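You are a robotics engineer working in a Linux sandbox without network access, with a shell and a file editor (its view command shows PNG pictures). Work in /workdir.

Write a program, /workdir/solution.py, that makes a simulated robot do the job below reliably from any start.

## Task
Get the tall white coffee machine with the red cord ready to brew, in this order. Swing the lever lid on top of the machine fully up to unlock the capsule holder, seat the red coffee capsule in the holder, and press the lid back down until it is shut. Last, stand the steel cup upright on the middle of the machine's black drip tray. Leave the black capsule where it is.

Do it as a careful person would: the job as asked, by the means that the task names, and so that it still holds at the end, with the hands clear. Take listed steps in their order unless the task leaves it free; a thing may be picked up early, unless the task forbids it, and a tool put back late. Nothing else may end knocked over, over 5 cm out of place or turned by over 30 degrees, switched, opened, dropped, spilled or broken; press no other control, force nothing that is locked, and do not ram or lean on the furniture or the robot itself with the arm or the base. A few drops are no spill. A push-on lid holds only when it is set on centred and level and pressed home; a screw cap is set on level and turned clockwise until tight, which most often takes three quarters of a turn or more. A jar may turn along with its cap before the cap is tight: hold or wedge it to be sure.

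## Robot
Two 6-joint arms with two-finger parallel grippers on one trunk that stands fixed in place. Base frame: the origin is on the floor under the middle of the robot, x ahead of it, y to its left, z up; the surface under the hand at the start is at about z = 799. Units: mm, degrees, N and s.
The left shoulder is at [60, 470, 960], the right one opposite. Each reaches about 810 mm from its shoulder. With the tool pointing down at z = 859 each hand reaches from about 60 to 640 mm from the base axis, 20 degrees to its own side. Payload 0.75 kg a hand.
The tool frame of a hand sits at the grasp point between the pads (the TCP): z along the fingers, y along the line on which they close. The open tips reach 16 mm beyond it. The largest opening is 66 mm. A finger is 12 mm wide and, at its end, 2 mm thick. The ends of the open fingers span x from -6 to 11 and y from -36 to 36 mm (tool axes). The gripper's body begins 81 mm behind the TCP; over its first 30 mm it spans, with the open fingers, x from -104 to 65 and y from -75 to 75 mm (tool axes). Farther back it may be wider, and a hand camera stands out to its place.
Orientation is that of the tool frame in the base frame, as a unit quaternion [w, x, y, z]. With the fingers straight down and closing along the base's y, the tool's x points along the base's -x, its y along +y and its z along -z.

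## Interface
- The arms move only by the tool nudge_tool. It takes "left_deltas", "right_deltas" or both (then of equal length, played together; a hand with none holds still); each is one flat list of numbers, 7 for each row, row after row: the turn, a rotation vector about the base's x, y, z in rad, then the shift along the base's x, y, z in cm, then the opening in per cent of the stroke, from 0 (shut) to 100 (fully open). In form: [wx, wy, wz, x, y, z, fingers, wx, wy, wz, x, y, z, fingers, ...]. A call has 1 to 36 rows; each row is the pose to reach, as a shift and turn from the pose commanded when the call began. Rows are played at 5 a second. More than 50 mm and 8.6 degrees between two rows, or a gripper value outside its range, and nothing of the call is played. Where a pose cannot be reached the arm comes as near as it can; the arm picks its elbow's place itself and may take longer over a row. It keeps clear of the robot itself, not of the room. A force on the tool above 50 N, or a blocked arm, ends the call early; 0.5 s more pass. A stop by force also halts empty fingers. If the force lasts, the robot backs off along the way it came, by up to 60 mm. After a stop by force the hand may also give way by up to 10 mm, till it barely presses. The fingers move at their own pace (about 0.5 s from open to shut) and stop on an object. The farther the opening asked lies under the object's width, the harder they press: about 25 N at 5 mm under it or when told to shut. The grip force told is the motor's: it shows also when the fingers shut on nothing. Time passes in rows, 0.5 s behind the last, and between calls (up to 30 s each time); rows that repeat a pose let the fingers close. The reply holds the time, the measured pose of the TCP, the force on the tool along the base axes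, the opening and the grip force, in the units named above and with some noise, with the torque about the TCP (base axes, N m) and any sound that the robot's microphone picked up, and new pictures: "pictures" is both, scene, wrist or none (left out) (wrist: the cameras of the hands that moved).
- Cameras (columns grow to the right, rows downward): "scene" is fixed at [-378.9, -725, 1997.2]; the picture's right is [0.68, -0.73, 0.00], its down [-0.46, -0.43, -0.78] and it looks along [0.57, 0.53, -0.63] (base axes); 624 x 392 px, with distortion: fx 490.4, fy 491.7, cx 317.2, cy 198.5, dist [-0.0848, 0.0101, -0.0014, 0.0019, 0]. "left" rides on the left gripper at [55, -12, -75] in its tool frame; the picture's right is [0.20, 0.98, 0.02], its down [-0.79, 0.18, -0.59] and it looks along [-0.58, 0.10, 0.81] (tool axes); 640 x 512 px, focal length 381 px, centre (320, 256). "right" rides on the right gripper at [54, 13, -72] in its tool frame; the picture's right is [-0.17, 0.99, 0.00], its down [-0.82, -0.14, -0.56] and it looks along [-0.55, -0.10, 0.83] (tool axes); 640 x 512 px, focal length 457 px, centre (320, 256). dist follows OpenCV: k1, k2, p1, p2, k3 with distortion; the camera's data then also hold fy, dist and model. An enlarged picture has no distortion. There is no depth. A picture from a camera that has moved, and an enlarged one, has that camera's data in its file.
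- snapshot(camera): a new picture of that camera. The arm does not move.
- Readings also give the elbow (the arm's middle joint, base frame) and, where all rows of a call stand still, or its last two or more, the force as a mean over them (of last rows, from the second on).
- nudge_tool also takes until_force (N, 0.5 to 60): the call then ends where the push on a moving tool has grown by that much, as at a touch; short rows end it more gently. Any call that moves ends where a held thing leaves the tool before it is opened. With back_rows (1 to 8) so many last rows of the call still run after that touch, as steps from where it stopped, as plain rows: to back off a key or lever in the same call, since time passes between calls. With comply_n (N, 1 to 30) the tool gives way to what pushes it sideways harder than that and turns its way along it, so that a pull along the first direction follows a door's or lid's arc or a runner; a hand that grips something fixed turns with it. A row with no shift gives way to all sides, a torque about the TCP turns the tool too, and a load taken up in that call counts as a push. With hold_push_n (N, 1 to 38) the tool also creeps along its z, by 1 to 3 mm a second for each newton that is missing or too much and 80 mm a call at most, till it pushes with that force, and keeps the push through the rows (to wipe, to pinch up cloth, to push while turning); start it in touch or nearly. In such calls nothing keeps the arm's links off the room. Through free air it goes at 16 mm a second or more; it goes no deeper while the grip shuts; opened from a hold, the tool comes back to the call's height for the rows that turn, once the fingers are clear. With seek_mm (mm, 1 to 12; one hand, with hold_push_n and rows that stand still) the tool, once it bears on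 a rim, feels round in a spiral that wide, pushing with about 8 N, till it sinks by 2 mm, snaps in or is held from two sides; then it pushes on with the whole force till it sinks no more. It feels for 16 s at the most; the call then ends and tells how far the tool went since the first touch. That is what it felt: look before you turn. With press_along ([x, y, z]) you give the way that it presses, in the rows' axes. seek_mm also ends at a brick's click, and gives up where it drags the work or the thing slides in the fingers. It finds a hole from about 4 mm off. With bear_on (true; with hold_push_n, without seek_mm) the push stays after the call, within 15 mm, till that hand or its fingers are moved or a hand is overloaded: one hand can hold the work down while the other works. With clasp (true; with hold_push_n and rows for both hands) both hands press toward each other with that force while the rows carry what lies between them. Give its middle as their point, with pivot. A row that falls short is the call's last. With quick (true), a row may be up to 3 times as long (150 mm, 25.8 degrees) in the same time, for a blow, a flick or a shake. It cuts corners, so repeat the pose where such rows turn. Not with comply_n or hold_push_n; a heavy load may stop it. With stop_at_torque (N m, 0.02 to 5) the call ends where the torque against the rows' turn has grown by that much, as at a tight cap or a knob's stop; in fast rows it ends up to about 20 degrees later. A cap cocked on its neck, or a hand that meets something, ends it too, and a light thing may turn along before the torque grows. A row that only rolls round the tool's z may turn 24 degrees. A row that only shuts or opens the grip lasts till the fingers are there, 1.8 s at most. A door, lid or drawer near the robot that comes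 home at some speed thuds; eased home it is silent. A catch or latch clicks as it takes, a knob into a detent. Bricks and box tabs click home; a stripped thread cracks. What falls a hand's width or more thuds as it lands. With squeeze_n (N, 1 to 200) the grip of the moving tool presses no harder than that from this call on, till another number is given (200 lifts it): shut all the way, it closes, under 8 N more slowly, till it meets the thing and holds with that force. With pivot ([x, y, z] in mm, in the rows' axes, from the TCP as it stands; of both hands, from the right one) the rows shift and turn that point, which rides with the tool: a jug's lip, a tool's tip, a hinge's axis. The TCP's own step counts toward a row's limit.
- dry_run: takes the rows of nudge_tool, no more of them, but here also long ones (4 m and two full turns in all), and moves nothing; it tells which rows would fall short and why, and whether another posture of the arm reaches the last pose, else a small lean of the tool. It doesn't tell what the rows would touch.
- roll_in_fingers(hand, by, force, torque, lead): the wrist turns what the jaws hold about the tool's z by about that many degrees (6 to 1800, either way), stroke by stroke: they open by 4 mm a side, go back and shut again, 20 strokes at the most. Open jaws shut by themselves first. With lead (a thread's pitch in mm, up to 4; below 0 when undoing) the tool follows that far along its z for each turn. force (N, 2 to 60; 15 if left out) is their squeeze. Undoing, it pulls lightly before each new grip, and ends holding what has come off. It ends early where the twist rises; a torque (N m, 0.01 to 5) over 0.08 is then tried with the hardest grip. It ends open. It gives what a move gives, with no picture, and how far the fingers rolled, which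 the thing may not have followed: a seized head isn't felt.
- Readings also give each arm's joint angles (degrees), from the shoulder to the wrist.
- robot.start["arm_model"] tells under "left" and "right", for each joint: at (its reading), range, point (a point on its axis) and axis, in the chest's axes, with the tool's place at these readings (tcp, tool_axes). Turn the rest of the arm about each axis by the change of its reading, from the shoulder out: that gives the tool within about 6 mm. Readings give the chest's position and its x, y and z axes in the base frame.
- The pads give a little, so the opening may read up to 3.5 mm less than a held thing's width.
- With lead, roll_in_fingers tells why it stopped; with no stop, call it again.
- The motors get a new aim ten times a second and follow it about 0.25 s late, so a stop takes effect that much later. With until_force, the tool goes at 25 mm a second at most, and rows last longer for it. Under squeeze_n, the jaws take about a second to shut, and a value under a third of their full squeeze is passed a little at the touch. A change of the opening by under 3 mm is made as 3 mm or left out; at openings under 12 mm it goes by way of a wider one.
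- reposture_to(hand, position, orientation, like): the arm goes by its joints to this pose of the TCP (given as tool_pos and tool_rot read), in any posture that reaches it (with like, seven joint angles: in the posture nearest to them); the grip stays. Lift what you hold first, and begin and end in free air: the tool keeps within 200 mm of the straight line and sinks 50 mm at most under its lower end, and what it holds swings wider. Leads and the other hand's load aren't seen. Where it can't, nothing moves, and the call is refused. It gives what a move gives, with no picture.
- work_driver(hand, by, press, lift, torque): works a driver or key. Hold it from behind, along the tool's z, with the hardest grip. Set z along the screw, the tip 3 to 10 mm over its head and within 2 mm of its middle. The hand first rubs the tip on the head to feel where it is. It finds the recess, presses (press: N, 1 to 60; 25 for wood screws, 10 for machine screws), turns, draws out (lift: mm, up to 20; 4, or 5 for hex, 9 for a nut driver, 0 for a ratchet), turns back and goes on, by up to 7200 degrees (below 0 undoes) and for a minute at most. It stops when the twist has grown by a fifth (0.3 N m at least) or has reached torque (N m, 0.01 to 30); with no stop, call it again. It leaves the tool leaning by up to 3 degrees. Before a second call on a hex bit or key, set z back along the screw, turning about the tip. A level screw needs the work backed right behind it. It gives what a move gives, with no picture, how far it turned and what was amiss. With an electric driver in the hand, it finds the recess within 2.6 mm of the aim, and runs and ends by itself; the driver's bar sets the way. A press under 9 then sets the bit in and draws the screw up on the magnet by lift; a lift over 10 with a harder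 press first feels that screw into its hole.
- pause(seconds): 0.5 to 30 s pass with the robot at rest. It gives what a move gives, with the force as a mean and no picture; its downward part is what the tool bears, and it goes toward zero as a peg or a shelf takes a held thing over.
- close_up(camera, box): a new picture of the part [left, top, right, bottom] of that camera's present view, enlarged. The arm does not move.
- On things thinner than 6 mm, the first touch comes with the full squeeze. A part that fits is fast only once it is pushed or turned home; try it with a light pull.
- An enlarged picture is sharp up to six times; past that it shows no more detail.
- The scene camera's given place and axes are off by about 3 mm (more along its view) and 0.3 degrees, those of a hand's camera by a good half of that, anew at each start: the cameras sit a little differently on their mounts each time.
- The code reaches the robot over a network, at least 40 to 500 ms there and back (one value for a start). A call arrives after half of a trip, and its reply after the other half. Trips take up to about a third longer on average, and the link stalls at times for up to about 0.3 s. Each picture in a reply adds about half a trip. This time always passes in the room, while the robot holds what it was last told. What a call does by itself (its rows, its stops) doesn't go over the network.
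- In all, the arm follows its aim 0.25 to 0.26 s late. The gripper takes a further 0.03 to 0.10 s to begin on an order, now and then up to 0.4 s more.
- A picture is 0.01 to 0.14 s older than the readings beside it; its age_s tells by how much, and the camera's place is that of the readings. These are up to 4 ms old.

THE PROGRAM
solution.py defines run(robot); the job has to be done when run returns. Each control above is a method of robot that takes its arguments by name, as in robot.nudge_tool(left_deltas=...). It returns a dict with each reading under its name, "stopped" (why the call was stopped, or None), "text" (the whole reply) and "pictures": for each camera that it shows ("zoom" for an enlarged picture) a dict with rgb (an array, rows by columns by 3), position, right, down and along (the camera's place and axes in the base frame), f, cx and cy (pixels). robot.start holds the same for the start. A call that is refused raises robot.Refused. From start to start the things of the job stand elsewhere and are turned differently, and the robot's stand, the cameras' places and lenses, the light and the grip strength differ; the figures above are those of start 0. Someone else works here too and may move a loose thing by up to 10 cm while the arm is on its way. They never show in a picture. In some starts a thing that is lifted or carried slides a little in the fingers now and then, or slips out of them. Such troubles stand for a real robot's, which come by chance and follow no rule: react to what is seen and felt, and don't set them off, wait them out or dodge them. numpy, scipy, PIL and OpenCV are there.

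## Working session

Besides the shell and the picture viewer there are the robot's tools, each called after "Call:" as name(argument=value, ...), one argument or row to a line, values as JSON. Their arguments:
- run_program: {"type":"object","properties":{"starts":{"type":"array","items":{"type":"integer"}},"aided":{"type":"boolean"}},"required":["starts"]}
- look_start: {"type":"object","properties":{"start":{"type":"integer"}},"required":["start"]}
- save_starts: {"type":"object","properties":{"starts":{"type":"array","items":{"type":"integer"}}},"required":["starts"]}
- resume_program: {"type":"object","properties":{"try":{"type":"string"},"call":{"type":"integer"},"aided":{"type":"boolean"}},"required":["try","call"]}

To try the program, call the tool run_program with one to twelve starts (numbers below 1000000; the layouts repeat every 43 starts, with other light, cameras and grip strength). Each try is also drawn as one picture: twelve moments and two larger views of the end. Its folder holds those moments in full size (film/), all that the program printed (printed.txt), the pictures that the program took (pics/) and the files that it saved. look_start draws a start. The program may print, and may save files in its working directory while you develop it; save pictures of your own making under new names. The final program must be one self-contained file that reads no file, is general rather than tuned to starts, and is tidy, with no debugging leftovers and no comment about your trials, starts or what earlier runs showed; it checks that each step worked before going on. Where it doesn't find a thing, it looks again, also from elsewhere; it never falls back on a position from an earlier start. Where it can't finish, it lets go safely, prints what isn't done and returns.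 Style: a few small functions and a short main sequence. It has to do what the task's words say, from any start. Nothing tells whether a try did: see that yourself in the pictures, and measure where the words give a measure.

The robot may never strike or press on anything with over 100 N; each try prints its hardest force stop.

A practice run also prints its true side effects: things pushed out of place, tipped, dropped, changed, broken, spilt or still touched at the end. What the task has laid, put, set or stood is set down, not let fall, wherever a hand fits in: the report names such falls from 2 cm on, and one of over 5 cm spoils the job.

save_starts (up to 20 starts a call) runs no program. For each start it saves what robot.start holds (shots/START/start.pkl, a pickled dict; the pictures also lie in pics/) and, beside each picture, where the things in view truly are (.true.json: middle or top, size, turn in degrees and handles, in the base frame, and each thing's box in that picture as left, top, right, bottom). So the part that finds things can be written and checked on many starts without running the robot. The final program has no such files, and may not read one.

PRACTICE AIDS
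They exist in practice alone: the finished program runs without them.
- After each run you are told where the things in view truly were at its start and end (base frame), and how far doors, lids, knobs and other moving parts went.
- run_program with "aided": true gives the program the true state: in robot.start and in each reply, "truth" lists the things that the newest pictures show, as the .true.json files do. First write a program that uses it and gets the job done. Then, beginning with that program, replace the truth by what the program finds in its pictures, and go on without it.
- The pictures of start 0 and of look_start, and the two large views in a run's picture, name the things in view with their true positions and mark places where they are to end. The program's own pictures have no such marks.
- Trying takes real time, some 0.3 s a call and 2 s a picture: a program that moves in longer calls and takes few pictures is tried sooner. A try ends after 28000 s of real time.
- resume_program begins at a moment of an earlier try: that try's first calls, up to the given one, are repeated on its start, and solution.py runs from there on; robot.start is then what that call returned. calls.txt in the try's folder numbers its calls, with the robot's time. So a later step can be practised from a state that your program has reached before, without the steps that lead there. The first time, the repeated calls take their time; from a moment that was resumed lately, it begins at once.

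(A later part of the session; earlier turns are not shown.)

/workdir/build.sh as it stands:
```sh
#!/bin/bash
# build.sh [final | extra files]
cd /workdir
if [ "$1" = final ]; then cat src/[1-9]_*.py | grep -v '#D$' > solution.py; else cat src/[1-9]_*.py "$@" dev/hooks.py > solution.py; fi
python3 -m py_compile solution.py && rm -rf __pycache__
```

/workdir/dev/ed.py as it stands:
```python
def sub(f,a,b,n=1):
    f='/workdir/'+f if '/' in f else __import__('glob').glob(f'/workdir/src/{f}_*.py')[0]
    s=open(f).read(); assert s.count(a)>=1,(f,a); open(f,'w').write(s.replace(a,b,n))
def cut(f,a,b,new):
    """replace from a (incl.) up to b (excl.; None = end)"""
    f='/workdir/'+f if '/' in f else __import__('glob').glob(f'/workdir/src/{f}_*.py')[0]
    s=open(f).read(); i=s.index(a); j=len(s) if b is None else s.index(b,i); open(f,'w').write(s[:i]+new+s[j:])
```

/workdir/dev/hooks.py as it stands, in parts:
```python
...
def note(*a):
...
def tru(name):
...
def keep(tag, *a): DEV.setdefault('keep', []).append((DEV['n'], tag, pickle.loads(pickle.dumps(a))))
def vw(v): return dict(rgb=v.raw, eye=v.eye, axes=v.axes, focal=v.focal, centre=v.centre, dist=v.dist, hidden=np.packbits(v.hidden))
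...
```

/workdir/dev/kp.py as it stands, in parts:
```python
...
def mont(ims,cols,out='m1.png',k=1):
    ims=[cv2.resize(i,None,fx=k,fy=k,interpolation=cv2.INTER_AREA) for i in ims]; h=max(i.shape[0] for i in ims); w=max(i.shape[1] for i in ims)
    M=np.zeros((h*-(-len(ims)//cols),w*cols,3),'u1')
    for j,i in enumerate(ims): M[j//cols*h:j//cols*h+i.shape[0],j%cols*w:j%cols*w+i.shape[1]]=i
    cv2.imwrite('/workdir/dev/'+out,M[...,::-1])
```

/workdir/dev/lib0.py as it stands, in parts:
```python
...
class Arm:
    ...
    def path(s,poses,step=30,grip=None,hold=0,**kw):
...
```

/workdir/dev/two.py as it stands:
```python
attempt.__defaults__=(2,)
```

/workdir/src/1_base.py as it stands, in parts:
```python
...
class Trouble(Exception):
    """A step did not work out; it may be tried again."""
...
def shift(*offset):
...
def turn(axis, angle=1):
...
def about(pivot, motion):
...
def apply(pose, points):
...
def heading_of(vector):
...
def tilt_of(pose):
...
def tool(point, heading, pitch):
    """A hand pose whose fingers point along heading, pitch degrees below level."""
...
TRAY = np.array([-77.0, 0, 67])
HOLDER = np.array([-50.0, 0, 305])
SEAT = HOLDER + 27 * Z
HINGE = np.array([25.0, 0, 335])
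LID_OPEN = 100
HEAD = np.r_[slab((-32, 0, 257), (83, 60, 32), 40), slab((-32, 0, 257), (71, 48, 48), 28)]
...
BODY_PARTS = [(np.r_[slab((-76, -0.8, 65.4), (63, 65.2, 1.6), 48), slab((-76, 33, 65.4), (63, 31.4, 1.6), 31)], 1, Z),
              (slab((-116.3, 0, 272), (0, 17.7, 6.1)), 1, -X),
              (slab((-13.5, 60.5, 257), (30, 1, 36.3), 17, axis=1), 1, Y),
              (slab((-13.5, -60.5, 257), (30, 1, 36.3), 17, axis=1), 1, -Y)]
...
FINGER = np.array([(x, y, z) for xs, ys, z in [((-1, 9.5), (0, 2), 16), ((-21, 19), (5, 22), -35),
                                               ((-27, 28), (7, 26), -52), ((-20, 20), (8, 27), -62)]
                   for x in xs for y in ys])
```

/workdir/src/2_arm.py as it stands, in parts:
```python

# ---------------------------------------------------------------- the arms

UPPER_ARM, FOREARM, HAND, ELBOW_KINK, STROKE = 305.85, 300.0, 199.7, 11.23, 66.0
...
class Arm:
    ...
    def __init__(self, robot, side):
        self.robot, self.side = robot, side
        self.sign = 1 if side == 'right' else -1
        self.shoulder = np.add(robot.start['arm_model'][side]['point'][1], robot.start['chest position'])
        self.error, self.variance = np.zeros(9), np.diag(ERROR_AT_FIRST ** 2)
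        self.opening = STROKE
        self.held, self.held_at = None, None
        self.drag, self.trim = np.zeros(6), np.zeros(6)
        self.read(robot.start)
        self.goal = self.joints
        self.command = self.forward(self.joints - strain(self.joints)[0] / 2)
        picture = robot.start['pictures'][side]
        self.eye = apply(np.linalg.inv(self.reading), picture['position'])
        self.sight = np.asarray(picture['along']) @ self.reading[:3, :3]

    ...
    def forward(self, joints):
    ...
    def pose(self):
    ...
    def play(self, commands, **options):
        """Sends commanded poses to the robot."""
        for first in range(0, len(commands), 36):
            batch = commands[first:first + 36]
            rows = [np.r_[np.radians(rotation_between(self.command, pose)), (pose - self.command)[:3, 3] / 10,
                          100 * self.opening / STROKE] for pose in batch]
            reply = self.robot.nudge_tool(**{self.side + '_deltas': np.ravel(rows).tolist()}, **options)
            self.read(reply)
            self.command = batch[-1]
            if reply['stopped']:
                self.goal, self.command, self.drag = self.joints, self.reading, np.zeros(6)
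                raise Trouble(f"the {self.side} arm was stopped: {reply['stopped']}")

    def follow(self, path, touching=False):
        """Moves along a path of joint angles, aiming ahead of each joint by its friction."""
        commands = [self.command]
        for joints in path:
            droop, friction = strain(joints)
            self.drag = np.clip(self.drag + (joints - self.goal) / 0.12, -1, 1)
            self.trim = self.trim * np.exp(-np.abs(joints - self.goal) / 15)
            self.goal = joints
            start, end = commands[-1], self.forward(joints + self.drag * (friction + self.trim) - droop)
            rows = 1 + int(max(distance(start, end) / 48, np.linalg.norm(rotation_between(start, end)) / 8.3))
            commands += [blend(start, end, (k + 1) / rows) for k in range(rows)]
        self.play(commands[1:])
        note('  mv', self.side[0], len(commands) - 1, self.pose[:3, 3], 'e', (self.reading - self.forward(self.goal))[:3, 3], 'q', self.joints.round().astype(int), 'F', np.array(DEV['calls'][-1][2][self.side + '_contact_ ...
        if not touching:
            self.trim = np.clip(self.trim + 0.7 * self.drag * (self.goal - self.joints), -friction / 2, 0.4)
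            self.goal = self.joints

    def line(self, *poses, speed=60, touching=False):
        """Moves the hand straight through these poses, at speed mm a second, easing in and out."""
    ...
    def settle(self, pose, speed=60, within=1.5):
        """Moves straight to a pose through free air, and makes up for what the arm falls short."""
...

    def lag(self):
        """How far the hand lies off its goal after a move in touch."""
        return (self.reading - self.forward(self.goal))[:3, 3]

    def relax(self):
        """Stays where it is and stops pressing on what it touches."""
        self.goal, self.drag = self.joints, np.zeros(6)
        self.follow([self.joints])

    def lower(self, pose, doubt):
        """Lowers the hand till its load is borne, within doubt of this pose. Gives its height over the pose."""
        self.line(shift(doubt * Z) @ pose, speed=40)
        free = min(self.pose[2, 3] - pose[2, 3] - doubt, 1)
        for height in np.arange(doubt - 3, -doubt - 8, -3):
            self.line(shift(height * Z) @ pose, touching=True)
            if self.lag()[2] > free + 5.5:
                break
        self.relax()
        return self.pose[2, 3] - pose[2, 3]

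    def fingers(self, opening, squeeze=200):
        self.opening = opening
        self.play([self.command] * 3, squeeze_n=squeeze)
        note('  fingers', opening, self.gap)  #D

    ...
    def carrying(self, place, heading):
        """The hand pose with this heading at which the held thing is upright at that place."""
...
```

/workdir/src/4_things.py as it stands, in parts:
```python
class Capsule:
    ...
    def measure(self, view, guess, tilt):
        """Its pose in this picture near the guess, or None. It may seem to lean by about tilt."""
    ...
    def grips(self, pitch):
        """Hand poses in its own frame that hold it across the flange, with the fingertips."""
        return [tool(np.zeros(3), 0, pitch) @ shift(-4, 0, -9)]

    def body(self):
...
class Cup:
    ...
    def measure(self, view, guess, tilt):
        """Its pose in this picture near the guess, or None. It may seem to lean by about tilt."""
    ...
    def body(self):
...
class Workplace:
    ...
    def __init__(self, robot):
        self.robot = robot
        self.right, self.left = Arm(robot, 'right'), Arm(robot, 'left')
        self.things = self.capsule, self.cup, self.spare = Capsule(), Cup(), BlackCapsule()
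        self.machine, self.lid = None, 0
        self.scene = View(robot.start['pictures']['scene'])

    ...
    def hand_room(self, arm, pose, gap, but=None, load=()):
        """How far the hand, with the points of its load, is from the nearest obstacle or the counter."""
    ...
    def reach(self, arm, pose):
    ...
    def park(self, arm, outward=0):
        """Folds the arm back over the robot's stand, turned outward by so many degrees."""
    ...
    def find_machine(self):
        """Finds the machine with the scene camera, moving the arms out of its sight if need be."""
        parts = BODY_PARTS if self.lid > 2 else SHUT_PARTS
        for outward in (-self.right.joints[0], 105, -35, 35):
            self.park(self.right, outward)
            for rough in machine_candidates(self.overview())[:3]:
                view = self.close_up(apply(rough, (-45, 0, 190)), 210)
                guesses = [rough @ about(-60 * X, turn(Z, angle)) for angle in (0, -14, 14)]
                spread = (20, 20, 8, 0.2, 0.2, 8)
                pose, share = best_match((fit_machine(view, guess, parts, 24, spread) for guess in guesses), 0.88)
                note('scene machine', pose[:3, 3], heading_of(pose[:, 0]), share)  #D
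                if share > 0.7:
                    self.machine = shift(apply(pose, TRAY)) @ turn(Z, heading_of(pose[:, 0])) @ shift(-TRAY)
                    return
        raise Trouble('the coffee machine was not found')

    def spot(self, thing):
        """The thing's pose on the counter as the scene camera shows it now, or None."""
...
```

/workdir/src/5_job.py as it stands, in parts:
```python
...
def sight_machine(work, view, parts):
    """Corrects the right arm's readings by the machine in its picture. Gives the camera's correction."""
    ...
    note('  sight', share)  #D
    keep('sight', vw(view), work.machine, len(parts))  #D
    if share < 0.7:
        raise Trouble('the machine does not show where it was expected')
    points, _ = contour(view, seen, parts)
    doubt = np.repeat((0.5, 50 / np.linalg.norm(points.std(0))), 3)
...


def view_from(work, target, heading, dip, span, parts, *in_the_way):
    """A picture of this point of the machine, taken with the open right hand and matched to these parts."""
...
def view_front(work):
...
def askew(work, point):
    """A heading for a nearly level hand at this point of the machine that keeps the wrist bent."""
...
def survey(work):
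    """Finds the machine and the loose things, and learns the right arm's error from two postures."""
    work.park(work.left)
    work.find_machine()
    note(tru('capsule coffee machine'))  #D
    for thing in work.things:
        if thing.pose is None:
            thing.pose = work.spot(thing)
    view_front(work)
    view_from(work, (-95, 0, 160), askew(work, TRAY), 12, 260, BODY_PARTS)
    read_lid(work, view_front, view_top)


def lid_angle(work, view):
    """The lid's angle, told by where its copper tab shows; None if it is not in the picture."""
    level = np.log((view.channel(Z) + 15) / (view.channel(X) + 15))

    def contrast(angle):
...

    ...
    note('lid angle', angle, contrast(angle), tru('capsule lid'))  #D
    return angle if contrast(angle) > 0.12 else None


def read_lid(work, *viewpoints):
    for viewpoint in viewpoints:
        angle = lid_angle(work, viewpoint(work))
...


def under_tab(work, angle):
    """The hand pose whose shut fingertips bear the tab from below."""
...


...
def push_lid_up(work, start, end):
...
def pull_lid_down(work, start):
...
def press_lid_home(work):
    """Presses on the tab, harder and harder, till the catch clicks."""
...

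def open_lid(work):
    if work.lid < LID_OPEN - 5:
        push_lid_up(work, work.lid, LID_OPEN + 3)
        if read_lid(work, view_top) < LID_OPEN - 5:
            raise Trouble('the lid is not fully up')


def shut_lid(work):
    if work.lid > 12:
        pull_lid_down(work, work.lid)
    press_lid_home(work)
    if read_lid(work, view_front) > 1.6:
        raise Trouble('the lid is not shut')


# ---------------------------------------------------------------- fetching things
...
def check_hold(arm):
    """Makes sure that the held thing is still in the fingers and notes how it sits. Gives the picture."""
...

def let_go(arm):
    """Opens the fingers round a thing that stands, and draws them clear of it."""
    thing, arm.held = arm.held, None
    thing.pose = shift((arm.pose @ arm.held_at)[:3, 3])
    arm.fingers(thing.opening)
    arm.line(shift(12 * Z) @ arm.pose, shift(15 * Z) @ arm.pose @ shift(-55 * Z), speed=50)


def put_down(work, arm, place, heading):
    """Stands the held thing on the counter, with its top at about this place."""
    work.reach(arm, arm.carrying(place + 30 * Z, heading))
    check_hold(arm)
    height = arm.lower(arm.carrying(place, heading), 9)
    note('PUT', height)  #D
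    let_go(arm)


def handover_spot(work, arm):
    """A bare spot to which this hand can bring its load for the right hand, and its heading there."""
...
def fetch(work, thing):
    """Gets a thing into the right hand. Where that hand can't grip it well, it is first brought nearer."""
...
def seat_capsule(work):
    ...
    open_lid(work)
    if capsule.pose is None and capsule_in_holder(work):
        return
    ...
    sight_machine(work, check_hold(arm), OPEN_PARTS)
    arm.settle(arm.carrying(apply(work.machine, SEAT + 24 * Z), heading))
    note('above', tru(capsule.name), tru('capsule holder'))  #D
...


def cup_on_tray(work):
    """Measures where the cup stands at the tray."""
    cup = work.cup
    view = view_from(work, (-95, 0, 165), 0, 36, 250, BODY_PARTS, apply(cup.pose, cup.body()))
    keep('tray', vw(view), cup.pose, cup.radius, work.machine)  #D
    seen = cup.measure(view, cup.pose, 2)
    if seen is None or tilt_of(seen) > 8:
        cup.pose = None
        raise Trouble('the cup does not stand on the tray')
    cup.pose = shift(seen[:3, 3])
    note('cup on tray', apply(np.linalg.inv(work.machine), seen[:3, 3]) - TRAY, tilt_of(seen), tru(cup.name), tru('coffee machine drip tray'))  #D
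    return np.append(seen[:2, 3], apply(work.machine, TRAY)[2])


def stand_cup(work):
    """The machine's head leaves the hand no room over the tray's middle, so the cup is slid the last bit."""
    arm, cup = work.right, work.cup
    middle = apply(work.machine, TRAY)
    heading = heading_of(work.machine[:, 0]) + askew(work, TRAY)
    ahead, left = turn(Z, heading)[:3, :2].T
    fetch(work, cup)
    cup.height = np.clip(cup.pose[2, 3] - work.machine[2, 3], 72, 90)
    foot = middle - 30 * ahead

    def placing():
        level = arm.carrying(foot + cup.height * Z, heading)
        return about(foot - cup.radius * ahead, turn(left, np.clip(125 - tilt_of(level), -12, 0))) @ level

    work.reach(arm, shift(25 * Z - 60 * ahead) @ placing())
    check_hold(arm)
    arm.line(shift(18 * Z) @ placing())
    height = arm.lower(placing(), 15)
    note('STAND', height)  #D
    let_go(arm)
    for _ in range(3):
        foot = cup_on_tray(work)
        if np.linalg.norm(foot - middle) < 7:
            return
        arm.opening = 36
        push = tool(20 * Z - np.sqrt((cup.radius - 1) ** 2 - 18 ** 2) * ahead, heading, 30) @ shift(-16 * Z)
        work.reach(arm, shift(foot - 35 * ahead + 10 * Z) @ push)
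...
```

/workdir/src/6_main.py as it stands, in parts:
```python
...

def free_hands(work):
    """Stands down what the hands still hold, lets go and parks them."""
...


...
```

```bash
cd /workdir && cat > /tmp/p5.py <<'EOF'
import sys; sys.path.insert(0,'/workdir/dev')
from ed import *
sub('2',"        self.drag, self.trim = np.zeros(6), np.zeros(6)\n","        self.drag, self.trim, self.adrift = np.zeros(6), np.zeros(6), 0\n")
sub('2',"self.goal, self.command, self.drag = self.joints, self.reading, np.zeros(6)","self.goal, self.command, self.drag, self.adrift = self.joints, self.reading, np.zeros(6), 3")
sub('2',"""        if not touching:
            self.trim = np.clip(self.trim + 0.7 * self.drag * (self.goal - self.joints), -friction / 2, 0.4)
            self.goal = self.joints
""","""        if touching:
            return
        if self.adrift:  # after a stop, only the next moves tell which pose the robot counts its rows from
            self.command = self.reading @ np.linalg.inv(self.forward(self.goal)) @ self.command
            self.adrift -= 1
        else:
            self.trim = np.clip(self.trim + 0.7 * self.drag * (self.goal - self.joints), -friction / 2, 0.4)
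        self.goal = self.joints
""")
cut('2',"    def lag(self):","    def relax","")
cut('2',"    def lower(self","    def fingers",'''    def lower(self, pose, doubt):
        """Lowers the hand till its load is borne, which is within doubt of this pose."""
        self.line(shift(doubt * Z) @ pose, speed=40)
        lags = [self.pose[2, 3] - pose[2, 3] - doubt]
        for height in np.arange(doubt - 2.5, -doubt - 7, -2.5):
            self.line(shift(height * Z) @ pose, touching=True)
            lags.append(self.pose[2, 3] - pose[2, 3] - height)
            if lags[-1] > min(lags) + 3.5:
                break
        self.relax()
        note('PUT', self.pose[2, 3] - pose[2, 3], np.array(lags))  #D

''')
sub('4',"across the flange, with the fingertips.","across the flange.")
sub('4',"shift(-4, 0, -9)]","shift(-2.5, 0, -2)]")
sub('4',"        self.machine, self.lid = None, 0\n","        self.machine, self.lid, self.surveyed = None, 0, False\n")
sub('4',"        raise Trouble('the coffee machine was not found')","        if self.machine is None:\n            raise Trouble('the coffee machine was not found')")
sub('5',"    if share < 0.7:\n        raise Trouble('the machine does","    if share < 0.7:\n        work.surveyed = False\n        raise Trouble('the machine does")
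cut('5',"    work.park(work.left)\n    work.find_machine()","def lid_angle",'''    work.park(work.left)
    first_look = work.machine is None
    work.find_machine()
    note(tru('capsule coffee machine'))  #D
    if first_look:
        for thing in work.things:
            thing.pose = work.spot(thing)
    view_front(work)
    view_from(work, (-95, 0, 160), askew(work, TRAY), 12, 260, BODY_PARTS)
    work.surveyed = True


''')
cut('5',"def read_lid","def under_tab",'''def read_lid(work):
    """Measures the lid's angle: from the front if it is low, else from the top."""
    viewpoints = (view_front, view_top) if work.lid < 50 else (view_top, view_front)
    work.lid = 45
    for viewpoint in viewpoints:
        angle = lid_angle(work, viewpoint(work))
        if angle is not None:
            work.lid = np.clip(angle, 0, LID_OPEN)
            return work.lid
    raise Trouble("the lid's tab was not found")


''')
sub('5',"    work.lid = 45\n    for viewpoint in viewpoints:\n        angle = lid_angle(work, viewpoint(work))\n        if angle is not None:\n            work.lid = np.clip(angle, 0, LID_OPEN)\n            return work.lid\n    raise Trouble(\"the lid's tab was not found\")",
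"    try:\n        work.lid = lid_angle(work, viewpoints[0](work))\n    except Trouble:\n        work.lid = lid_angle(work, viewpoints[1](work))\n    return work.lid")
sub('5',"    return angle if contrast(angle) > 0.12 else None","    if contrast(angle) < 0.1:\n        raise Trouble(\"the lid's tab was not found\")\n    return np.clip(angle, 0, LID_OPEN)")
sub('5',"copper tab shows; None if it is not in the picture.","copper tab shows.")
cut('5',"def open_lid","\n# --------------------------------------",'''def open_lid(work):
    if read_lid(work) < LID_OPEN - 4:
        push_lid_up(work, work.lid, LID_OPEN + 3)
        if read_lid(work) < LID_OPEN - 4:
            raise Trouble('the lid is not fully up')


def shut_lid(work):
    if read_lid(work) > 12:
        pull_lid_down(work, work.lid)
    press_lid_home(work)
    if read_lid(work) > 1.6:
        raise Trouble('the lid is not shut')

''')
sub('5',"    height = arm.lower(arm.carrying(place, heading), 9)\n    note('PUT', height)  #D\n","    arm.lower(arm.carrying(place, heading), 10)\n")
sub('5',"    open_lid(work)\n    if capsule.pose is None","    if capsule.pose is None")
cut('5',"    arm.settle(arm.carrying(apply(work.machine, SEAT + 24 * Z), heading))","    let_go(arm)\n    capsule.pose",'''    seated = arm.carrying(apply(work.machine, SEAT), heading)
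    arm.settle(shift(24 * Z) @ seated)
    note('above', tru(capsule.name), tru('capsule holder'))  #D
    spare_room = apply(seated, FINGER)[:, 2].min() - work.machine[2, 3] - HOLDER_RIM
    if spare_room > 3:
        arm.lower(seated, 6)
    else:  # the fingers could not open between the holder's walls
        arm.line(shift((4 - spare_room) * Z) @ seated, speed=25)
    note('SEAT', spare_room, tru(capsule.name), tru('capsule holder'))  #D
''')
sub('1',"SEAT = HOLDER + 27 * Z\n","SEAT = HOLDER + 27 * Z\nHOLDER_RIM = 318\n")
cut('5',"def cup_on_tray",None,'''def cup_on_tray(work):
    """How far the cup's foot stands off the tray's middle; None if the cup is not upright on the tray."""
    cup, middle = work.cup, apply(work.machine, TRAY)
    guess = shift(middle + cup.height * Z - 15 * work.machine[:3, 0])
    view = view_from(work, (-95, 0, 165), 0, 36, 250, BODY_PARTS, apply(guess, cup.body() * (1.4, 1.4, 1)))
    keep('tray', vw(view), guess, cup.radius, work.machine)  #D
    seen = cup.measure(view, guess, 2)
    if seen is None or tilt_of(seen) > 8 or abs(seen[2, 3] - guess[2, 3]) > 15:
        return None
    note('cup on tray', apply(np.linalg.inv(work.machine), seen[:3, 3]) - TRAY, tilt_of(seen), tru(cup.name), tru('coffee machine drip tray'))  #D
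    return (seen[:3, 3] - middle) * (1, 1, 0)


def bring_cup(work, way_in):
    """Stands the cup on the tray's front, leaning it back if the hand would not clear the machine's head."""
    arm, cup = work.right, work.cup
    fetch(work, cup)
    cup.height = np.clip(cup.pose[2, 3] - work.machine[2, 3], 72, 90)
    upright = arm.carrying(apply(way_in, (-37, 0, cup.height)), heading_of(way_in[:, 0]))
    for lean in range(13):
        placed = about(apply(way_in, -60 * X), turn(way_in[:3, 1], -lean)) @ upright
        if work.hand_room(arm, placed, cup.opening, cup) > 7:
            break
    work.reach(arm, shift(30 * Z - 60 * way_in[:3, 0]) @ placed)
    check_hold(arm)
    arm.line(shift(24 * Z) @ placed)
    arm.lower(placed, 12)
    note('STAND', lean, tru(cup.name), tru('coffee machine drip tray'))  #D
    let_go(arm)
    cup.pose = None


def slide_cup(work, way_in, start, end):
    """Pushes the cup along the tray, low down, between the two fingertips."""
    arm = work.right
    arm.opening = 36
    contact = 20 * Z - np.sqrt((work.cup.radius - 1) ** 2 - (arm.opening / 2) ** 2) * X
    push = way_in @ tool(contact, 0, 30) @ shift(-16 * Z)
    work.reach(arm, shift(start) @ push @ shift(-45 * Z))
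    arm.line(shift(start - 12 * way_in[:3, 0]) @ push)
    arm.line(shift(start) @ push, shift(end) @ push, speed=20)
    arm.line(shift(end) @ push @ shift(-70 * Z))


def stand_cup(work):
    """The machine's head leaves the hand no room over the tray's middle, so the cup is slid the last bit."""
    way_in = work.machine @ shift(TRAY) @ turn(Z, askew(work, TRAY))
    off = cup_on_tray(work) if work.cup.pose is None else None
    if off is None:
        bring_cup(work, way_in)
        off = cup_on_tray(work)
    aim = np.zeros(3)
    for pushes in range(4):
        if off is None or np.linalg.norm(off) < 6 or off @ way_in[:3, 0] > 2:
            break
        if pushes:
            aim -= np.clip(off, -8, 8)
        slide_cup(work, way_in, aim + off, aim)
        off = cup_on_tray(work)
    if off is None or np.linalg.norm(off) > 15:
        raise Trouble('the cup does not stand on the middle of the tray')
''')
cut('6',"def free_hands","def run",'''def free_hand(work, arm):
    """Stands down what the hand still holds, lets go, backs off and parks it."""
    if arm.held:
        check_hold(arm)
        arm.line(shift(20 * Z) @ arm.pose @ shift(-20 * Z))
        put_down(work, arm, *handover_spot(work, arm))
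    if arm.gap > arm.opening + 3:
        arm.fingers(STROKE)
    if work.hand_room(arm, arm.pose, arm.gap) < 15:
        arm.line(arm.pose @ shift(-50 * Z))
    work.park(arm)


def free_hands(work):
    for arm, _ in product((work.left, work.right), range(3)):
        try:
            free_hand(work, arm)
        except (Trouble, work.robot.Refused) as trouble:
            print(f'While freeing the {arm.side} hand: {trouble}')


def attempt(work, name, step, tries=6):
    """Does a step, looking afresh after each mishap. Tells whether it worked."""
    for _ in range(tries):
        try:
            if not work.surveyed:
                survey(work)
            step(work)
            note('DONE', name)  #D
            return True
        except (Trouble, work.robot.Refused) as trouble:
            print(f'Trying to {name}: {trouble}')
            note('TROUBLE', trouble)  #D
            free_hands(work)
    return False


''')
EOF
python3 /tmp/p5.py; echo "attempt.__defaults__=(3,)" > dev/two.py; ./build.sh dev/two.py
```

```text
(no output)
```

Call:
run_program(
  starts=[1],
  aided=true,
)

```text
start 1: the program ran to its end; ended at 289 s after 173 calls; force stops 0; side effects: none; picture: runs/022_start1/film.png
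truly, at the start (base frame, mm): capsule lid middle [544.0, -338.0, 1145.0], turned to -0.0 degrees (shut 0.0, open 100.0); coffee capsule middle [382.0, 125.0, 814.0], turned -39.0 degrees; capsule holder top [539.0, -340.0, 1106.0], turned -84.0 degrees; steel cup middle [459.0, 399.0, 839.0], turned -127.0 degrees; coffee machine drip tray top [512.0, -342.0, 868.0], turned -84.0 degrees; long coffee key middle [474.0, -364.0, 1044.0], slid to -0.0 (shut 0.0, open 2.0); espresso key middle [470.0, -329.0, 1044.0], slid to -0.0 (shut 0.0, open 2.0); capsule coffee machine middle [589.0, -334.0, 963.0], turned -84.0 degrees; humidifier mist dial middle [592.0, 443.0, 843.0], turned to 0.0 degrees (shut 0.0, open 120.0); humidifier tank middle [678.0, 494.0, 956.0], turned -92.0 degrees; long spoon middle [318.0, 768.0, 803.0], turned 178.0 degrees
truly, at the end (base frame, mm): capsule lid middle [544.0, -337.0, 1145.0], turned to -0.0 degrees (shut 0.0, open 100.0); steel cup middle [516.0, -335.0, 906.0], turned 98.0 degrees; coffee machine drip tray top [512.0, -341.0, 868.0], turned -84.0 degrees; long coffee key middle [474.0, -363.0, 1044.0], slid to -0.0 (shut 0.0, open 2.0); espresso key middle [470.0, -327.0, 1044.0], slid to -0.0 (shut 0.0, open 2.0); long spoon middle [318.0, 768.0, 803.0], turned 178.0 degrees; capsule coffee machine middle [589.0, -334.0, 963.0], turned -84.0 degrees; toaster browning dial middle [444.0, 763.0, 839.0], turned to 100.0 degrees (shut 0.0, open 250.0); humidifier mist dial middle [592.0, 443.0, 843.0], turned to 0.0 degrees (shut 0.0, open 120.0)
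truly, parts that move: capsule lid turns from 0 (shut) to 100 (open) degrees: -0 at the start, -0 to 100 on the way, -0 at the end; long coffee key slides from 0 (shut) to 2 (open) mm: -0 at the start, -0 to -0 on the way, -0 at the end; espresso key slides from 0 (shut) to 2 (open) mm: -0 at the start, -0 to -0 on the way, -0 at the end; humidifier mist dial turns from 0 (shut) to 120 (open) degrees: 0 at the start, 0 to 0 on the way, 0 at the end; toaster browning dial turns from 0 (shut) to 250 (open) degrees: 100 at the start, 100 to 100 on the way, 100 at the end; long counter near door turns from 0 (shut) to 100 (open) degrees: 0 at the start, 0 to 0 on the way, 0 at the end; toaster lever slides from 0 (shut) to 76 (open) mm: -0 at the start, -0 to -0 on the way, -0 at the end
Trying to stand the cup on the tray: the steel cup does not stand where it was expected
The machine is ready to brew.
```

```bash
cd /workdir && python3 dev/carry.py '022*'; grep -h -e PUT -e SEAT -e STAND -e seated -e CRASH -A0 runs/022*/log.txt | grep -v '^--'
```

```text
022_start1 
  right capsule 42:g34.8 [2.2,3.2,-0.5] t=1; 46:g34.8 [2.5,2.8,-0.3] t=2; SEAT-3.4 
  left cup 93:g4.3  t=5; 96:g4.1  t=6; PUT7.3 
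  right cup 
  right cup 126:g6.7  t=4; 130:g6.7  t=11; PUT1.3 STAND8 [-26 8.8 76.5] [2.3 5.9 76.5] [2.6 5.8 76.2] [4 4.6 76.7]
50 SEAT -3.4 c=[536 -339 1133] t=2 a=50 t=[539 -338 1106] a=50
55 seated (array([-4.6, 2.6, -1.5]), 3) c=[535 -337 1119] t=0 a=55 t=[539 -338 1106] a=55
99 PUT 7.3 [-4.5 -0.3]
139 PUT 1.3 [-1.5 -0.5 0 1.2 0.1 1.6 3.9]
139 STAND 8 c=[484 -332 911] t=11 a=139 t=[512 -341 868] a=116
```

```bash
cd /workdir && cat > /tmp/p6.py <<'EOF'
import sys; sys.path.insert(0,'/workdir/dev')
from ed import *
sub('2',"if lags[-1] > min(lags) + 3.5:","if lags[-1] > max(min(lags), -1) + 3.5:")
cut('5',"    spare_room = apply(seated","    let_go(arm)\n    capsule.pose",'''    arm.lower(seated, 8)
    note('SEAT', tru(capsule.name), tru('capsule holder'))  #D
''')
cut('5',"def let_go","def put_down",'''def let_go(arm):
    """Opens the fingers round a thing that stands, at first no wider than the holder, and draws them clear."""
    thing, arm.held = arm.held, None
    thing.pose = shift((arm.pose @ arm.held_at)[:3, 3])
    note('release', tru(thing.name))  #D
    arm.fingers(42)
    arm.line(shift(11 * Z) @ arm.pose, speed=25)
    arm.fingers(thing.opening)
    arm.line(shift(4 * Z) @ arm.pose @ shift(-55 * Z), speed=50)
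    note('released', tru(thing.name))  #D


''')
cut('5',"    aim = np.zeros(3)\n    for pushes","    if off is None or np.linalg.norm(off) > 15",'''    aim, bias = off, np.zeros(3)
    for left_over in (0.45, 0, 0, 0):
        if off is None or np.linalg.norm(off) < 5 or off @ way_in[:3, 0] > -2:
            break
        aim, bias = left_over * off, bias + np.clip(off - aim, -8, 8)
        slide_cup(work, way_in, off - bias, aim - bias)
        off = cup_on_tray(work)
''')
EOF
python3 /tmp/p6.py; ./build.sh dev/two.py; cat > dev/carry.py <<'EOF'
import sys,glob,re,pickle,numpy as np
for f in sorted(glob.glob(f'/workdir/runs/{sys.argv[1]}/log.txt')):
    out=[]; z=None
    for l in open(f):
        l=l.replace('array','').replace('np.float64','')
        if ' PICK ' in l: 
            if out and out[-1].startswith('\n'): out.pop()
            out.append('\n  '+l.split()[2][0]+' '+l.split()[4][:3])
        m=re.match(r'(\d+) hold ([\d.]+) \[.*?\] (False|\(\(\[.*?\]).*?(t=\d+)?( a=.*)?$',l.strip())
        if m: out.append(f"{m[1]}:g{m[2]}{m[3].strip('(').replace(' ','') if float(m[2])>20 or len(sys.argv)>2 else ' '}{m[4] or ''}")
        m=re.match(r'\d+ (PUT|STAND) (\S+)',l)
        if m: out.append(m[1]+m[2])
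        m=re.match(r'\d+ release(d?) c=\[(\S+) (\S+) (\S+)\] t=(\d+)',l)
        if m and not m[1]: z=(int(m[4]),m[5])
        if m and m[1] and z: out.append(f'fall{z[0]-int(m[4])},t{z[1]}>{m[5]}')
        if 'TROUBLE' in l or 'CRASH' in l: out.append('<'+l.split()[0]+' '+l.strip().replace('the commanded pose is now the measured one','')[-45:]+'>')
        m=re.match(r'\d+ cup on tray \[(\S+ \S+)',l)
        if m: out.append('['+m[1]+']')
    print(f.split('/')[-2],' '.join(out))
EOF
```

```text
(no output)
```

Call:
run_program(
  starts=[2,4,5,6,13,19,20,41],
  aided=true,
)

```text
start 2: the program ran to its end; ended at 350 s after 194 calls; force stops 0; side effects: none; picture: runs/023_start2/film.png
truly, at the start (base frame, mm): capsule lid middle [564.0, -339.0, 1146.0], turned to -0.0 degrees (shut 0.0, open 100.0); coffee capsule middle [526.0, 182.0, 816.0], turned 125.0 degrees; steel cup middle [484.0, 304.0, 845.0], turned -154.0 degrees; coffee machine drip tray top [532.0, -341.0, 869.0], turned -87.0 degrees; long coffee key middle [493.0, -361.0, 1045.0], slid to -0.0 (shut 0.0, open 2.0); capsule coffee machine middle [609.0, -337.0, 964.0], turned -87.0 degrees; long spoon middle [390.0, 778.0, 804.0], turned 175.0 degrees
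truly, at the end (base frame, mm): capsule lid middle [563.0, -338.0, 1146.0], turned to -0.0 degrees (shut 0.0, open 100.0); coffee capsule middle [558.0, -338.0, 1121.0], turned 69.0 degrees; steel cup middle [530.0, -332.0, 912.0], turned 140.0 degrees; coffee machine drip tray top [532.0, -340.0, 869.0], turned -87.0 degrees; long coffee key middle [492.0, -361.0, 1045.0], slid to -0.0 (shut 0.0, open 2.0); capsule coffee machine middle [608.0, -336.0, 964.0], turned -87.0 degrees
truly, parts that move: capsule lid turns from 0 (shut) to 100 (open) degrees: -0 at the start, -0 to 100 on the way, -0 at the end; long coffee key slides from 0 (shut) to 2 (open) mm: -0 at the start, -0 to -0 on the way, -0 at the end; espresso key slides from 0 (shut) to 2 (open) mm: -0 at the start, -0 to -0 on the way, -0 at the end; humidifier mist dial turns from 0 (shut) to 120 (open) degrees: 0 at the start, 0 to 0 on the way, 0 at the end
The machine is ready to brew.

start 4: the program ran to its end; ended at 355 s after 199 calls; force stops 0; side effects: none; picture: runs/023_start4/film.png
truly, at the start (base frame, mm): capsule lid middle [610.0, -375.0, 1145.0], turned to -0.0 degrees (shut 0.0, open 100.0); coffee capsule middle [536.0, 141.0, 815.0], turned -135.0 degrees; capsule holder top [606.0, -375.0, 1106.0], turned -86.0 degrees; steel cup middle [508.0, 275.0, 839.0], turned 0.0 degrees; coffee machine drip tray top [579.0, -377.0, 868.0], turned -86.0 degrees; long coffee key middle [540.0, -398.0, 1044.0], slid to -0.0 (shut 0.0, open 2.0); espresso key middle [537.0, -362.0, 1044.0], slid to -0.0 (shut 0.0, open 2.0); capsule coffee machine middle [656.0, -372.0, 963.0], turned -86.0 degrees; long spoon middle [427.0, 740.0, 803.0], turned 176.0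 degrees
truly, at the end (base frame, mm): capsule lid middle [686.0, -365.0, 1204.0], turned to 100.0 degrees (shut 0.0, open 100.0); coffee capsule middle [589.0, -378.0, 1120.0], turned 163.0 degrees; capsule holder top [590.0, -376.0, 1106.0], turned -83.0 degrees; steel cup middle [562.0, -378.0, 906.0], turned -110.0 degrees; coffee machine drip tray top [563.0, -379.0, 868.0], turned -83.0 degrees; long coffee key middle [525.0, -402.0, 1044.0], slid to -0.0 (shut 0.0, open 2.0); espresso key middle [521.0, -366.0, 1044.0], slid to -0.0 (shut 0.0, open 2.0)
truly, parts that move: capsule lid turns from 0 (shut) to 100 (open) degrees: -0 at the start, -0 to 100 on the way, 100 at the end; long coffee key slides from 0 (shut) to 2 (open) mm: -0 at the start, -0 to -0 on the way, -0 at the end; espresso key slides from 0 (shut) to 2 (open) mm: -0 at the start, -0 to -0 on the way, -0 at the end; humidifier mist dial turns from 0 (shut) to 120 (open) degrees: 0 at the start, 0 to 0 on the way, 0 at the end
The machine is ready to brew.

start 5: the program ran to its end; ended at 403 s after 212 calls; force stops 0; side effects: none; picture: runs/023_start5/film.png
truly, at the start (base frame, mm): capsule lid middle [594.0, -302.0, 1140.0], turned to -0.0 degrees (shut 0.0, open 100.0); coffee capsule middle [415.0, 227.0, 809.0], turned 12.0 degrees; steel cup middle [556.0, 336.0, 834.0], turned 51.0 degrees; coffee machine drip tray top [563.0, -307.0, 863.0], turned -82.0 degrees; capsule coffee machine middle [639.0, -296.0, 958.0], turned -82.0 degrees; humidifier mist dial middle [614.0, 480.0, 838.0], turned to 0.0 degrees (shut 0.0, open 120.0)
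truly, at the end (base frame, mm): capsule lid middle [576.0, -303.0, 1140.0], turned to -0.0 degrees (shut 0.0, open 100.0); coffee capsule middle [568.0, -304.0, 1114.0], turned -63.0 degrees; steel cup middle [543.0, -301.0, 901.0], turned -46.0 degrees
truly, parts that move: capsule lid turns from 0 (shut) to 100 (open) degrees: -0 at the start, -0 to 100 on the way, -0 at the end; humidifier mist dial turns from 0 (shut) to 120 (open) degrees: 0 at the start, 0 to 0 on the way, 0 at the end; espresso key slides from 0 (shut) to 2 (open) mm: -0 at the start, -0 to -0 on the way, -0 at the end; long coffee key slides from 0 (shut) to 2 (open) mm: -0 at the start, -0 to -0 on the way, -0 at the end
The machine is ready to brew.

start 6: the program ran to its end; ended at 330 s after 203 calls; force stops 0; side effects: none; picture: runs/023_start6/film.png
truly, at the start (base frame, mm): capsule lid middle [561.0, -294.0, 1138.0], turned to -0.0 degrees (shut 0.0, open 100.0); coffee capsule middle [476.0, 212.0, 808.0], turned 177.0 degrees; capsule holder top [557.0, -295.0, 1099.0], turned -83.0 degrees; steel cup middle [489.0, 360.0, 833.0], turned 83.0 degrees; coffee machine drip tray top [530.0, -299.0, 861.0], turned -83.0 degrees; television power key middle [622.0, -686.0, 1059.0], slid to -0.0 (shut 0.0, open 2.0); capsule coffee machine middle [606.0, -289.0, 956.0], turned -83.0 degrees; humidifier mist dial middle [589.0, 488.0, 836.0], turned to 0.0 degrees (shut 0.0, open 120.0); humidifier tank middle [673.0, 542.0, 949.0], turned -91.0 degrees
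truly, at the end (base frame, mm): capsule lid middle [561.0, -293.0, 1138.0], turned to -0.0 degrees (shut 0.0, open 100.0); coffee capsule middle [557.0, -294.0, 1113.0], turned 91.0 degrees; steel cup middle [537.0, -295.0, 900.0], turned -25.0 degrees; coffee machine drip tray top [530.0, -298.0, 861.0], turned -83.0 degrees; humidifier mist dial middle [589.0, 488.0, 836.0], turned to 0.0 degrees (shut 0.0, open 120.0); capsule coffee machine middle [606.0, -288.0, 956.0], turned -83.0 degrees
truly, parts that move: capsule lid turns from 0 (shut) to 100 (open) degrees: -0 at the start, -0 to 100 on the way, -0 at the end; television power key slides from 0 (shut) to 2 (open) mm: -0 at the start, -0 to -0 on the way, -0 at the end; humidifier mist dial turns from 0 (shut) to 120 (open) degrees: 0 at the start, 0 to 0 on the way, 0 at the end; toaster browning dial turns from 0 (shut) to 250 (open) degrees: 100 at the start, 100 to 100 on the way, 100 at the end; long coffee key slides from 0 (shut) to 2 (open) mm: -0 at the start, -0 to -0 on the way, -0 at the end; espresso key slides from 0 (shut) to 2 (open) mm: -0 at the start, -0 to -0 on the way, -0 at the end
The machine is ready to brew.

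start 13: the program ran to its end; ended at 275 s after 143 calls; force stops 0; side effects: none; picture: runs/023_start13/film.png
truly, at the start (base frame, mm): capsule lid middle [391.0, -838.0, 1143.0], turned to -0.0 degrees (shut 0.0, open 100.0); coffee capsule middle [549.0, -332.0, 813.0], turned 52.0 degrees; capsule holder top [386.0, -836.0, 1104.0], turned -120.0 degrees; steel cup middle [750.0, -279.0, 839.0], turned -139.0 degrees; coffee machine drip tray top [363.0, -823.0, 866.0], turned -120.0 degrees; long coffee key middle [319.0, -818.0, 1042.0], slid to -0.0 (shut 0.0, open 2.0); espresso key middle [337.0, -787.0, 1042.0], slid to -0.0 (shut 0.0, open 2.0); capsule coffee machine middle [430.0, -862.0, 961.0], turned -120.0 degrees
truly, at the end (base frame, mm): capsule lid middle [381.0, -833.0, 1143.0], turned to -0.0 degrees (shut 0.0, open 100.0); coffee capsule middle [373.0, -829.0, 1118.0], turned -25.0 degrees; capsule holder top [377.0, -831.0, 1104.0], turned -120.0 degrees; steel cup middle [349.0, -819.0, 906.0], turned -166.0 degrees; coffee machine drip tray top [354.0, -818.0, 866.0], turned -120.0 degrees; capsule coffee machine middle [420.0, -857.0, 961.0], turned -120.0 degrees
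truly, parts that move: capsule lid turns from 0 (shut) to 100 (open) degrees: -0 at the start, -0 to 100 on the way, -0 at the end; long coffee key slides from 0 (shut) to 2 (open) mm: -0 at the start, -0 to -0 on the way, -0 at the end; espresso key slides from 0 (shut) to 2 (open) mm: -0 at the start, -0 to -0 on the way, -0 at the end; humidifier mist dial turns from 0 (shut) to 120 (open) degrees: 0 at the start, 0 to 0 on the way, 0 at the end; long counter near door turns from 0 (shut) to 100 (open) degrees: 0 at the start, 0 to 0 on the way, 0 at the end; toaster browning dial turns from 0 (shut) to 250 (open) degrees: 100 at the start, 100 to 100 on the way, 100 at the end
The machine is ready to brew.

start 19: the program ran to its end; ended at 366 s after 203 calls; force stops 0; side effects: none; picture: runs/023_start19/film.png
truly, at the start (base frame, mm): capsule lid middle [533.0, -330.0, 1153.0], turned to -0.0 degrees (shut 0.0, open 100.0); coffee capsule middle [397.0, 221.0, 822.0], turned 136.0 degrees; steel cup middle [322.0, 264.0, 851.0], turned 110.0 degrees; coffee machine drip tray top [502.0, -333.0, 876.0], turned -85.0 degrees; long coffee key middle [463.0, -355.0, 1052.0], slid to -0.0 (shut 0.0, open 2.0); espresso key middle [460.0, -319.0, 1052.0], slid to -0.0 (shut 0.0, open 2.0); capsule coffee machine middle [579.0, -326.0, 971.0], turned -85.0 degrees; television power key middle [580.0, -724.0, 1074.0], slid to -0.0 (shut 0.0, open 2.0); humidifier mist dial middle [589.0, 451.0, 851.0], turned to 0.0 degrees (shut 0.0, open 120.0); humidifier tank middle [675.0, 502.0, 964.0], turned -93.0 degrees; long spoon middle [318.0, 779.0, 811.0], turned 177.0 degrees
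truly, at the end (base frame, mm): capsule lid middle [533.0, -329.0, 1153.0], turned to -0.0 degrees (shut 0.0, open 100.0); steel cup middle [495.0, -328.0, 918.0], turned -20.0 degrees; coffee machine drip tray top [502.0, -333.0, 876.0], turned -85.0 degrees; long coffee key middle [463.0, -354.0, 1052.0], slid to -0.0 (shut 0.0, open 2.0); espresso key middle [460.0, -318.0, 1052.0], slid to -0.0 (shut 0.0, open 2.0); long spoon middle [318.0, 779.0, 811.0], turned 177.0 degrees; capsule coffee machine middle [578.0, -326.0, 971.0], turned -85.0 degrees; toaster browning dial middle [444.0, 773.0, 847.0], turned to 100.0 degrees (shut 0.0, open 250.0); humidifier mist dial middle [589.0, 451.0, 851.0], turned to 0.0 degrees (shut 0.0, open 120.0)
truly, parts that move: capsule lid turns from 0 (shut) to 100 (open) degrees: -0 at the start, -0 to 100 on the way, -0 at the end; long coffee key slides from 0 (shut) to 2 (open) mm: -0 at the start, -0 to -0 on the way, -0 at the end; espresso key slides from 0 (shut) to 2 (open) mm: -0 at the start, -0 to -0 on the way, -0 at the end; television power key slides from 0 (shut) to 2 (open) mm: -0 at the start, -0 to -0 on the way, -0 at the end; humidifier mist dial turns from 0 (shut) to 120 (open) degrees: 0 at the start, 0 to 0 on the way, 0 at the end; toaster browning dial turns from 0 (shut) to 250 (open) degrees: 100 at the start, 100 to 100 on the way, 100 at the end; long counter near door turns from 0 (shut) to 100 (open) degrees: 0 at the start, 0 to 0 on the way, 0 at the end; long counter far door turns from 0 (shut) to 100 (open) degrees: 0 at the start, 0 to 0 on the way, 0 at the end
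Trying to stand the cup on the tray: the left arm was stopped: stopped in row 15 (left hand): the held thing left the tool; the commanded pose is now the measured one
While freeing the left hand: the steel cup is not in the fingers
The machine is ready to brew.

start 20: the program ran to its end; ended at 296 s after 144 calls; force stops 0; side effects: none; picture: runs/023_start20/film.png
truly, at the start (base frame, mm): capsule lid middle [371.0, -852.0, 1142.0], turned to -0.0 degrees (shut 0.0, open 100.0); coffee capsule middle [626.0, -444.0, 812.0], turned -112.0 degrees; capsule holder top [367.0, -849.0, 1103.0], turned -127.0 degrees; steel cup middle [543.0, -342.0, 836.0], turned 97.0 degrees; coffee machine drip tray top [346.0, -833.0, 865.0], turned -127.0 degrees; long coffee key middle [303.0, -823.0, 1041.0], slid to -0.0 (shut 0.0, open 2.0); espresso key middle [325.0, -794.0, 1041.0], slid to -0.0 (shut 0.0, open 2.0); capsule coffee machine middle [407.0, -880.0, 960.0], turned -127.0 degrees
truly, at the end (base frame, mm): capsule lid middle [371.0, -852.0, 1142.0], turned to -0.0 degrees (shut 0.0, open 100.0); coffee capsule middle [363.0, -847.0, 1117.0], turned -169.0 degrees; capsule holder top [367.0, -850.0, 1103.0], turned -127.0 degrees; steel cup middle [344.0, -833.0, 903.0], turned 38.0 degrees; coffee machine drip tray top [345.0, -834.0, 865.0], turned -127.0 degrees
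truly, parts that move: capsule lid turns from 0 (shut) to 100 (open) degrees: -0 at the start, -0 to 100 on the way, -0 at the end; long coffee key slides from 0 (shut) to 2 (open) mm: -0 at the start, -0 to -0 on the way, -0 at the end; espresso key slides from 0 (shut) to 2 (open) mm: -0 at the start, -0 to -0 on the way, -0 at the end; humidifier mist dial turns from 0 (shut) to 120 (open) degrees: 0 at the start, 0 to 0 on the way, 0 at the end; long counter near door turns from 0 (shut) to 100 (open) degrees: 0 at the start, 0 to 0 on the way, 0 at the end
The machine is ready to brew.

start 41: the program ran to its end; ended at 339 s after 151 calls; force stops 0; side effects: none; picture: runs/023_start41/film.png
truly, at the start (base frame, mm): capsule lid middle [471.0, -782.0, 1138.0], turned to -0.0 degrees (shut 0.0, open 100.0); coffee capsule middle [730.0, -304.0, 808.0], turned -58.0 degrees; capsule holder top [467.0, -780.0, 1099.0], turned -120.0 degrees; steel cup middle [828.0, -182.0, 837.0], turned 159.0 degrees; coffee machine drip tray top [444.0, -767.0, 861.0], turned -120.0 degrees; long coffee key middle [400.0, -762.0, 1037.0], slid to -0.0 (shut 0.0, open 2.0); espresso key middle [418.0, -731.0, 1037.0], slid to -0.0 (shut 0.0, open 2.0); capsule coffee machine middle [510.0, -805.0, 956.0], turned -120.0 degrees
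truly, at the end (base frame, mm): capsule lid middle [460.0, -774.0, 1138.0], turned to -0.0 degrees (shut 0.0, open 100.0); capsule holder top [456.0, -773.0, 1099.0], turned -120.0 degrees; steel cup middle [828.0, -182.0, 837.0], turned 159.0 degrees; coffee machine drip tray top [433.0, -759.0, 861.0], turned -120.0 degrees; capsule coffee machine middle [499.0, -798.0, 956.0], turned -120.0 degrees
truly, parts that move: capsule lid turns from 0 (shut) to 100 (open) degrees: -0 at the start, -0 to 100 on the way, -0 at the end; long coffee key slides from 0 (shut) to 2 (open) mm: -0 at the start, -0 to -0 on the way, -0 at the end; espresso key slides from 0 (shut) to 2 (open) mm: -0 at the start, -0 to -0 on the way, -0 at the end; humidifier mist dial turns from 0 (shut) to 120 (open) degrees: 0 at the start, 0 to 0 on the way, 0 at the end; long counter near door turns from 0 (shut) to 100 (open) degrees: 0 at the start, 0 to 0 on the way, 0 at the end
Trying to stand the cup on the tray: the steel cup is not in the fingers
Trying to stand the cup on the tray: the steel cup is not in the fingers
Trying to stand the cup on the tray: the steel cup is not in the fingers
Not done: stand the cup on the tray
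```

```bash
cd /workdir && python3 dev/carry.py '023*'
```

```text
023_start13 
  r cap 43:g34.2[5.3,0,0.4]t=1 47:g34.2[5.6,0.2,0.5]t=1 PUT-1.6 fall2,t3>0 
  r cup 100:g5.0 t=8 105:g5.0 t=17 PUT0.29 STAND8 fall6,t19>0 [-18.8 -3.1] [-3.2 -4.1] [-3 -3.8]
023_start19 
  l cap 43:g37.1[4.5,0,0.1]t=0 46:g37.1[4.4,0.4,0]t=2 PUT-0.68 fall1,t0>0 
  r cap 72:g37.1[4.1,1.8,0.3]t=1 77:g36.5[4.,2.,-2]t=4 PUT-1.9 fall1,t4>0 
  l cup 132:g2.9 t=3 <133 5 (left hand): the held thing left the tool; > 
  r cup 156:g4.5 t=15 161:g2.6 t=21 PUT8.7 STAND7 fall6,t19>0 [-11.6 -1] [-9.6 0] [-2.6 3.1]
023_start2 
  l cap 46:g36.3[5.1,-1,1.8]t=1 49:g36.3[4.9,-0.8,1.7]t=1 PUT0.24 fall0,t1>0 
  r cap 73:g35.0[4.7,3.3,0.8]t=0 78:g35.0[4.8,3,1.3]t=1 PUT-3.5 fall0,t1>0 
  l cup 131:g2.7 t=3 134:g2.7 t=2 PUT0.59 fall1,t2>0 
  r cup 159:g5.0 t=4 163:g4.8 t=15 PUT0.85 STAND9 fall7,t23>0 [-5.1 6.3] [0.2 7.3]
023_start20 
  r cap 43:g35.4[3.6,-0.3,0.8]t=1 48:g34.8[3.7,-0.4,-1.1]t=3 PUT-0.94 fall2,t2>0 
  r cup 102:g6.1 t=1 107:g4.9 t=14 PUT4.3 STAND8 fall5,t15>0 [-17.3 -8.2] [-8.2 -7.8] [-2.6 -1.4]
023_start4 
  l cap 46:g37.6[4.8,-1,1.3]t=1 49:g37.8[7.1,-1.2,7.2]t=2 PUT0.6 fall0,t1>0 
  r cap 74:g35.0[2,0.7,-0.1]t=1 79:g34.9[2.2,0.7,-1.2]t=3 PUT-2.3 fall0,t3>0 
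  l cup 127:g2.9 t=1 130:g2.2 t=5 PUT4.4 fall1,t4>0 
  r cup 156:g4.6 t=3 160:g4.6 t=11 PUT-1.6 STAND8 fall4,t12>0 [-21.6 8.8] [-9.3 3.6] [-2 0.8]
023_start41 
  r cap 45:g34.6[-1,0,-0.5]t=1 49:g34.6[-0.8,0.1,-0.6]t=2 PUT-0.13 fall3,t3>0 
  r cup <101 1 TROUBLE the steel cup is not in the fingers> 
  r cup <125 5 TROUBLE the steel cup is not in the fingers> 
  r cup <149 9 TROUBLE the steel cup is not in the fingers>
023_start5 
  l cap 47:g36.7[3.3,2.6,0.8]t=1 50:g35.0[2.3,2,-3.4]t=5 PUT0.49 fall1,t2>0 
  r cap 74:g35.4[5.2,1.7,-0.3]t=1 79:g35.4[4.9,2,-0.7]t=2 PUT-1.6 fall1,t3>0 
  l cup 132:g3.1 t=4 136:g3.1 t=5 PUT0.73 fall2,t3>0 
  r cup 163:g5.8 t=2 168:g5.8 t=9 PUT0.27 STAND9 fall5,t10>0 [-22.3 11.6] [-5.2 9.9] [1.4 6.1]
023_start6 
  l cap 46:g34.9[3.7,0.7,1.1]t=0 49:g34.9[3.9,0.4,1.4]t=2 PUT0.66 fall0,t1>0 
  r cap 75:g34.2[5.6,2.8,0.4]t=1 80:g34.2[5.9,2.5,0.3]t=1 PUT5.5 fall9,t2>0 
  l cup 132:g2.9 t=1 136:g2.9 t=1 PUT0.88 fall1,t1>0 
  r cup 162:g10.4 t=2 167:g10.1 t=10 PUT0.11 STAND9 fall4,t11>0 [-25.8 11.6] [-18.4 13.2] [8.4 0.3]
```

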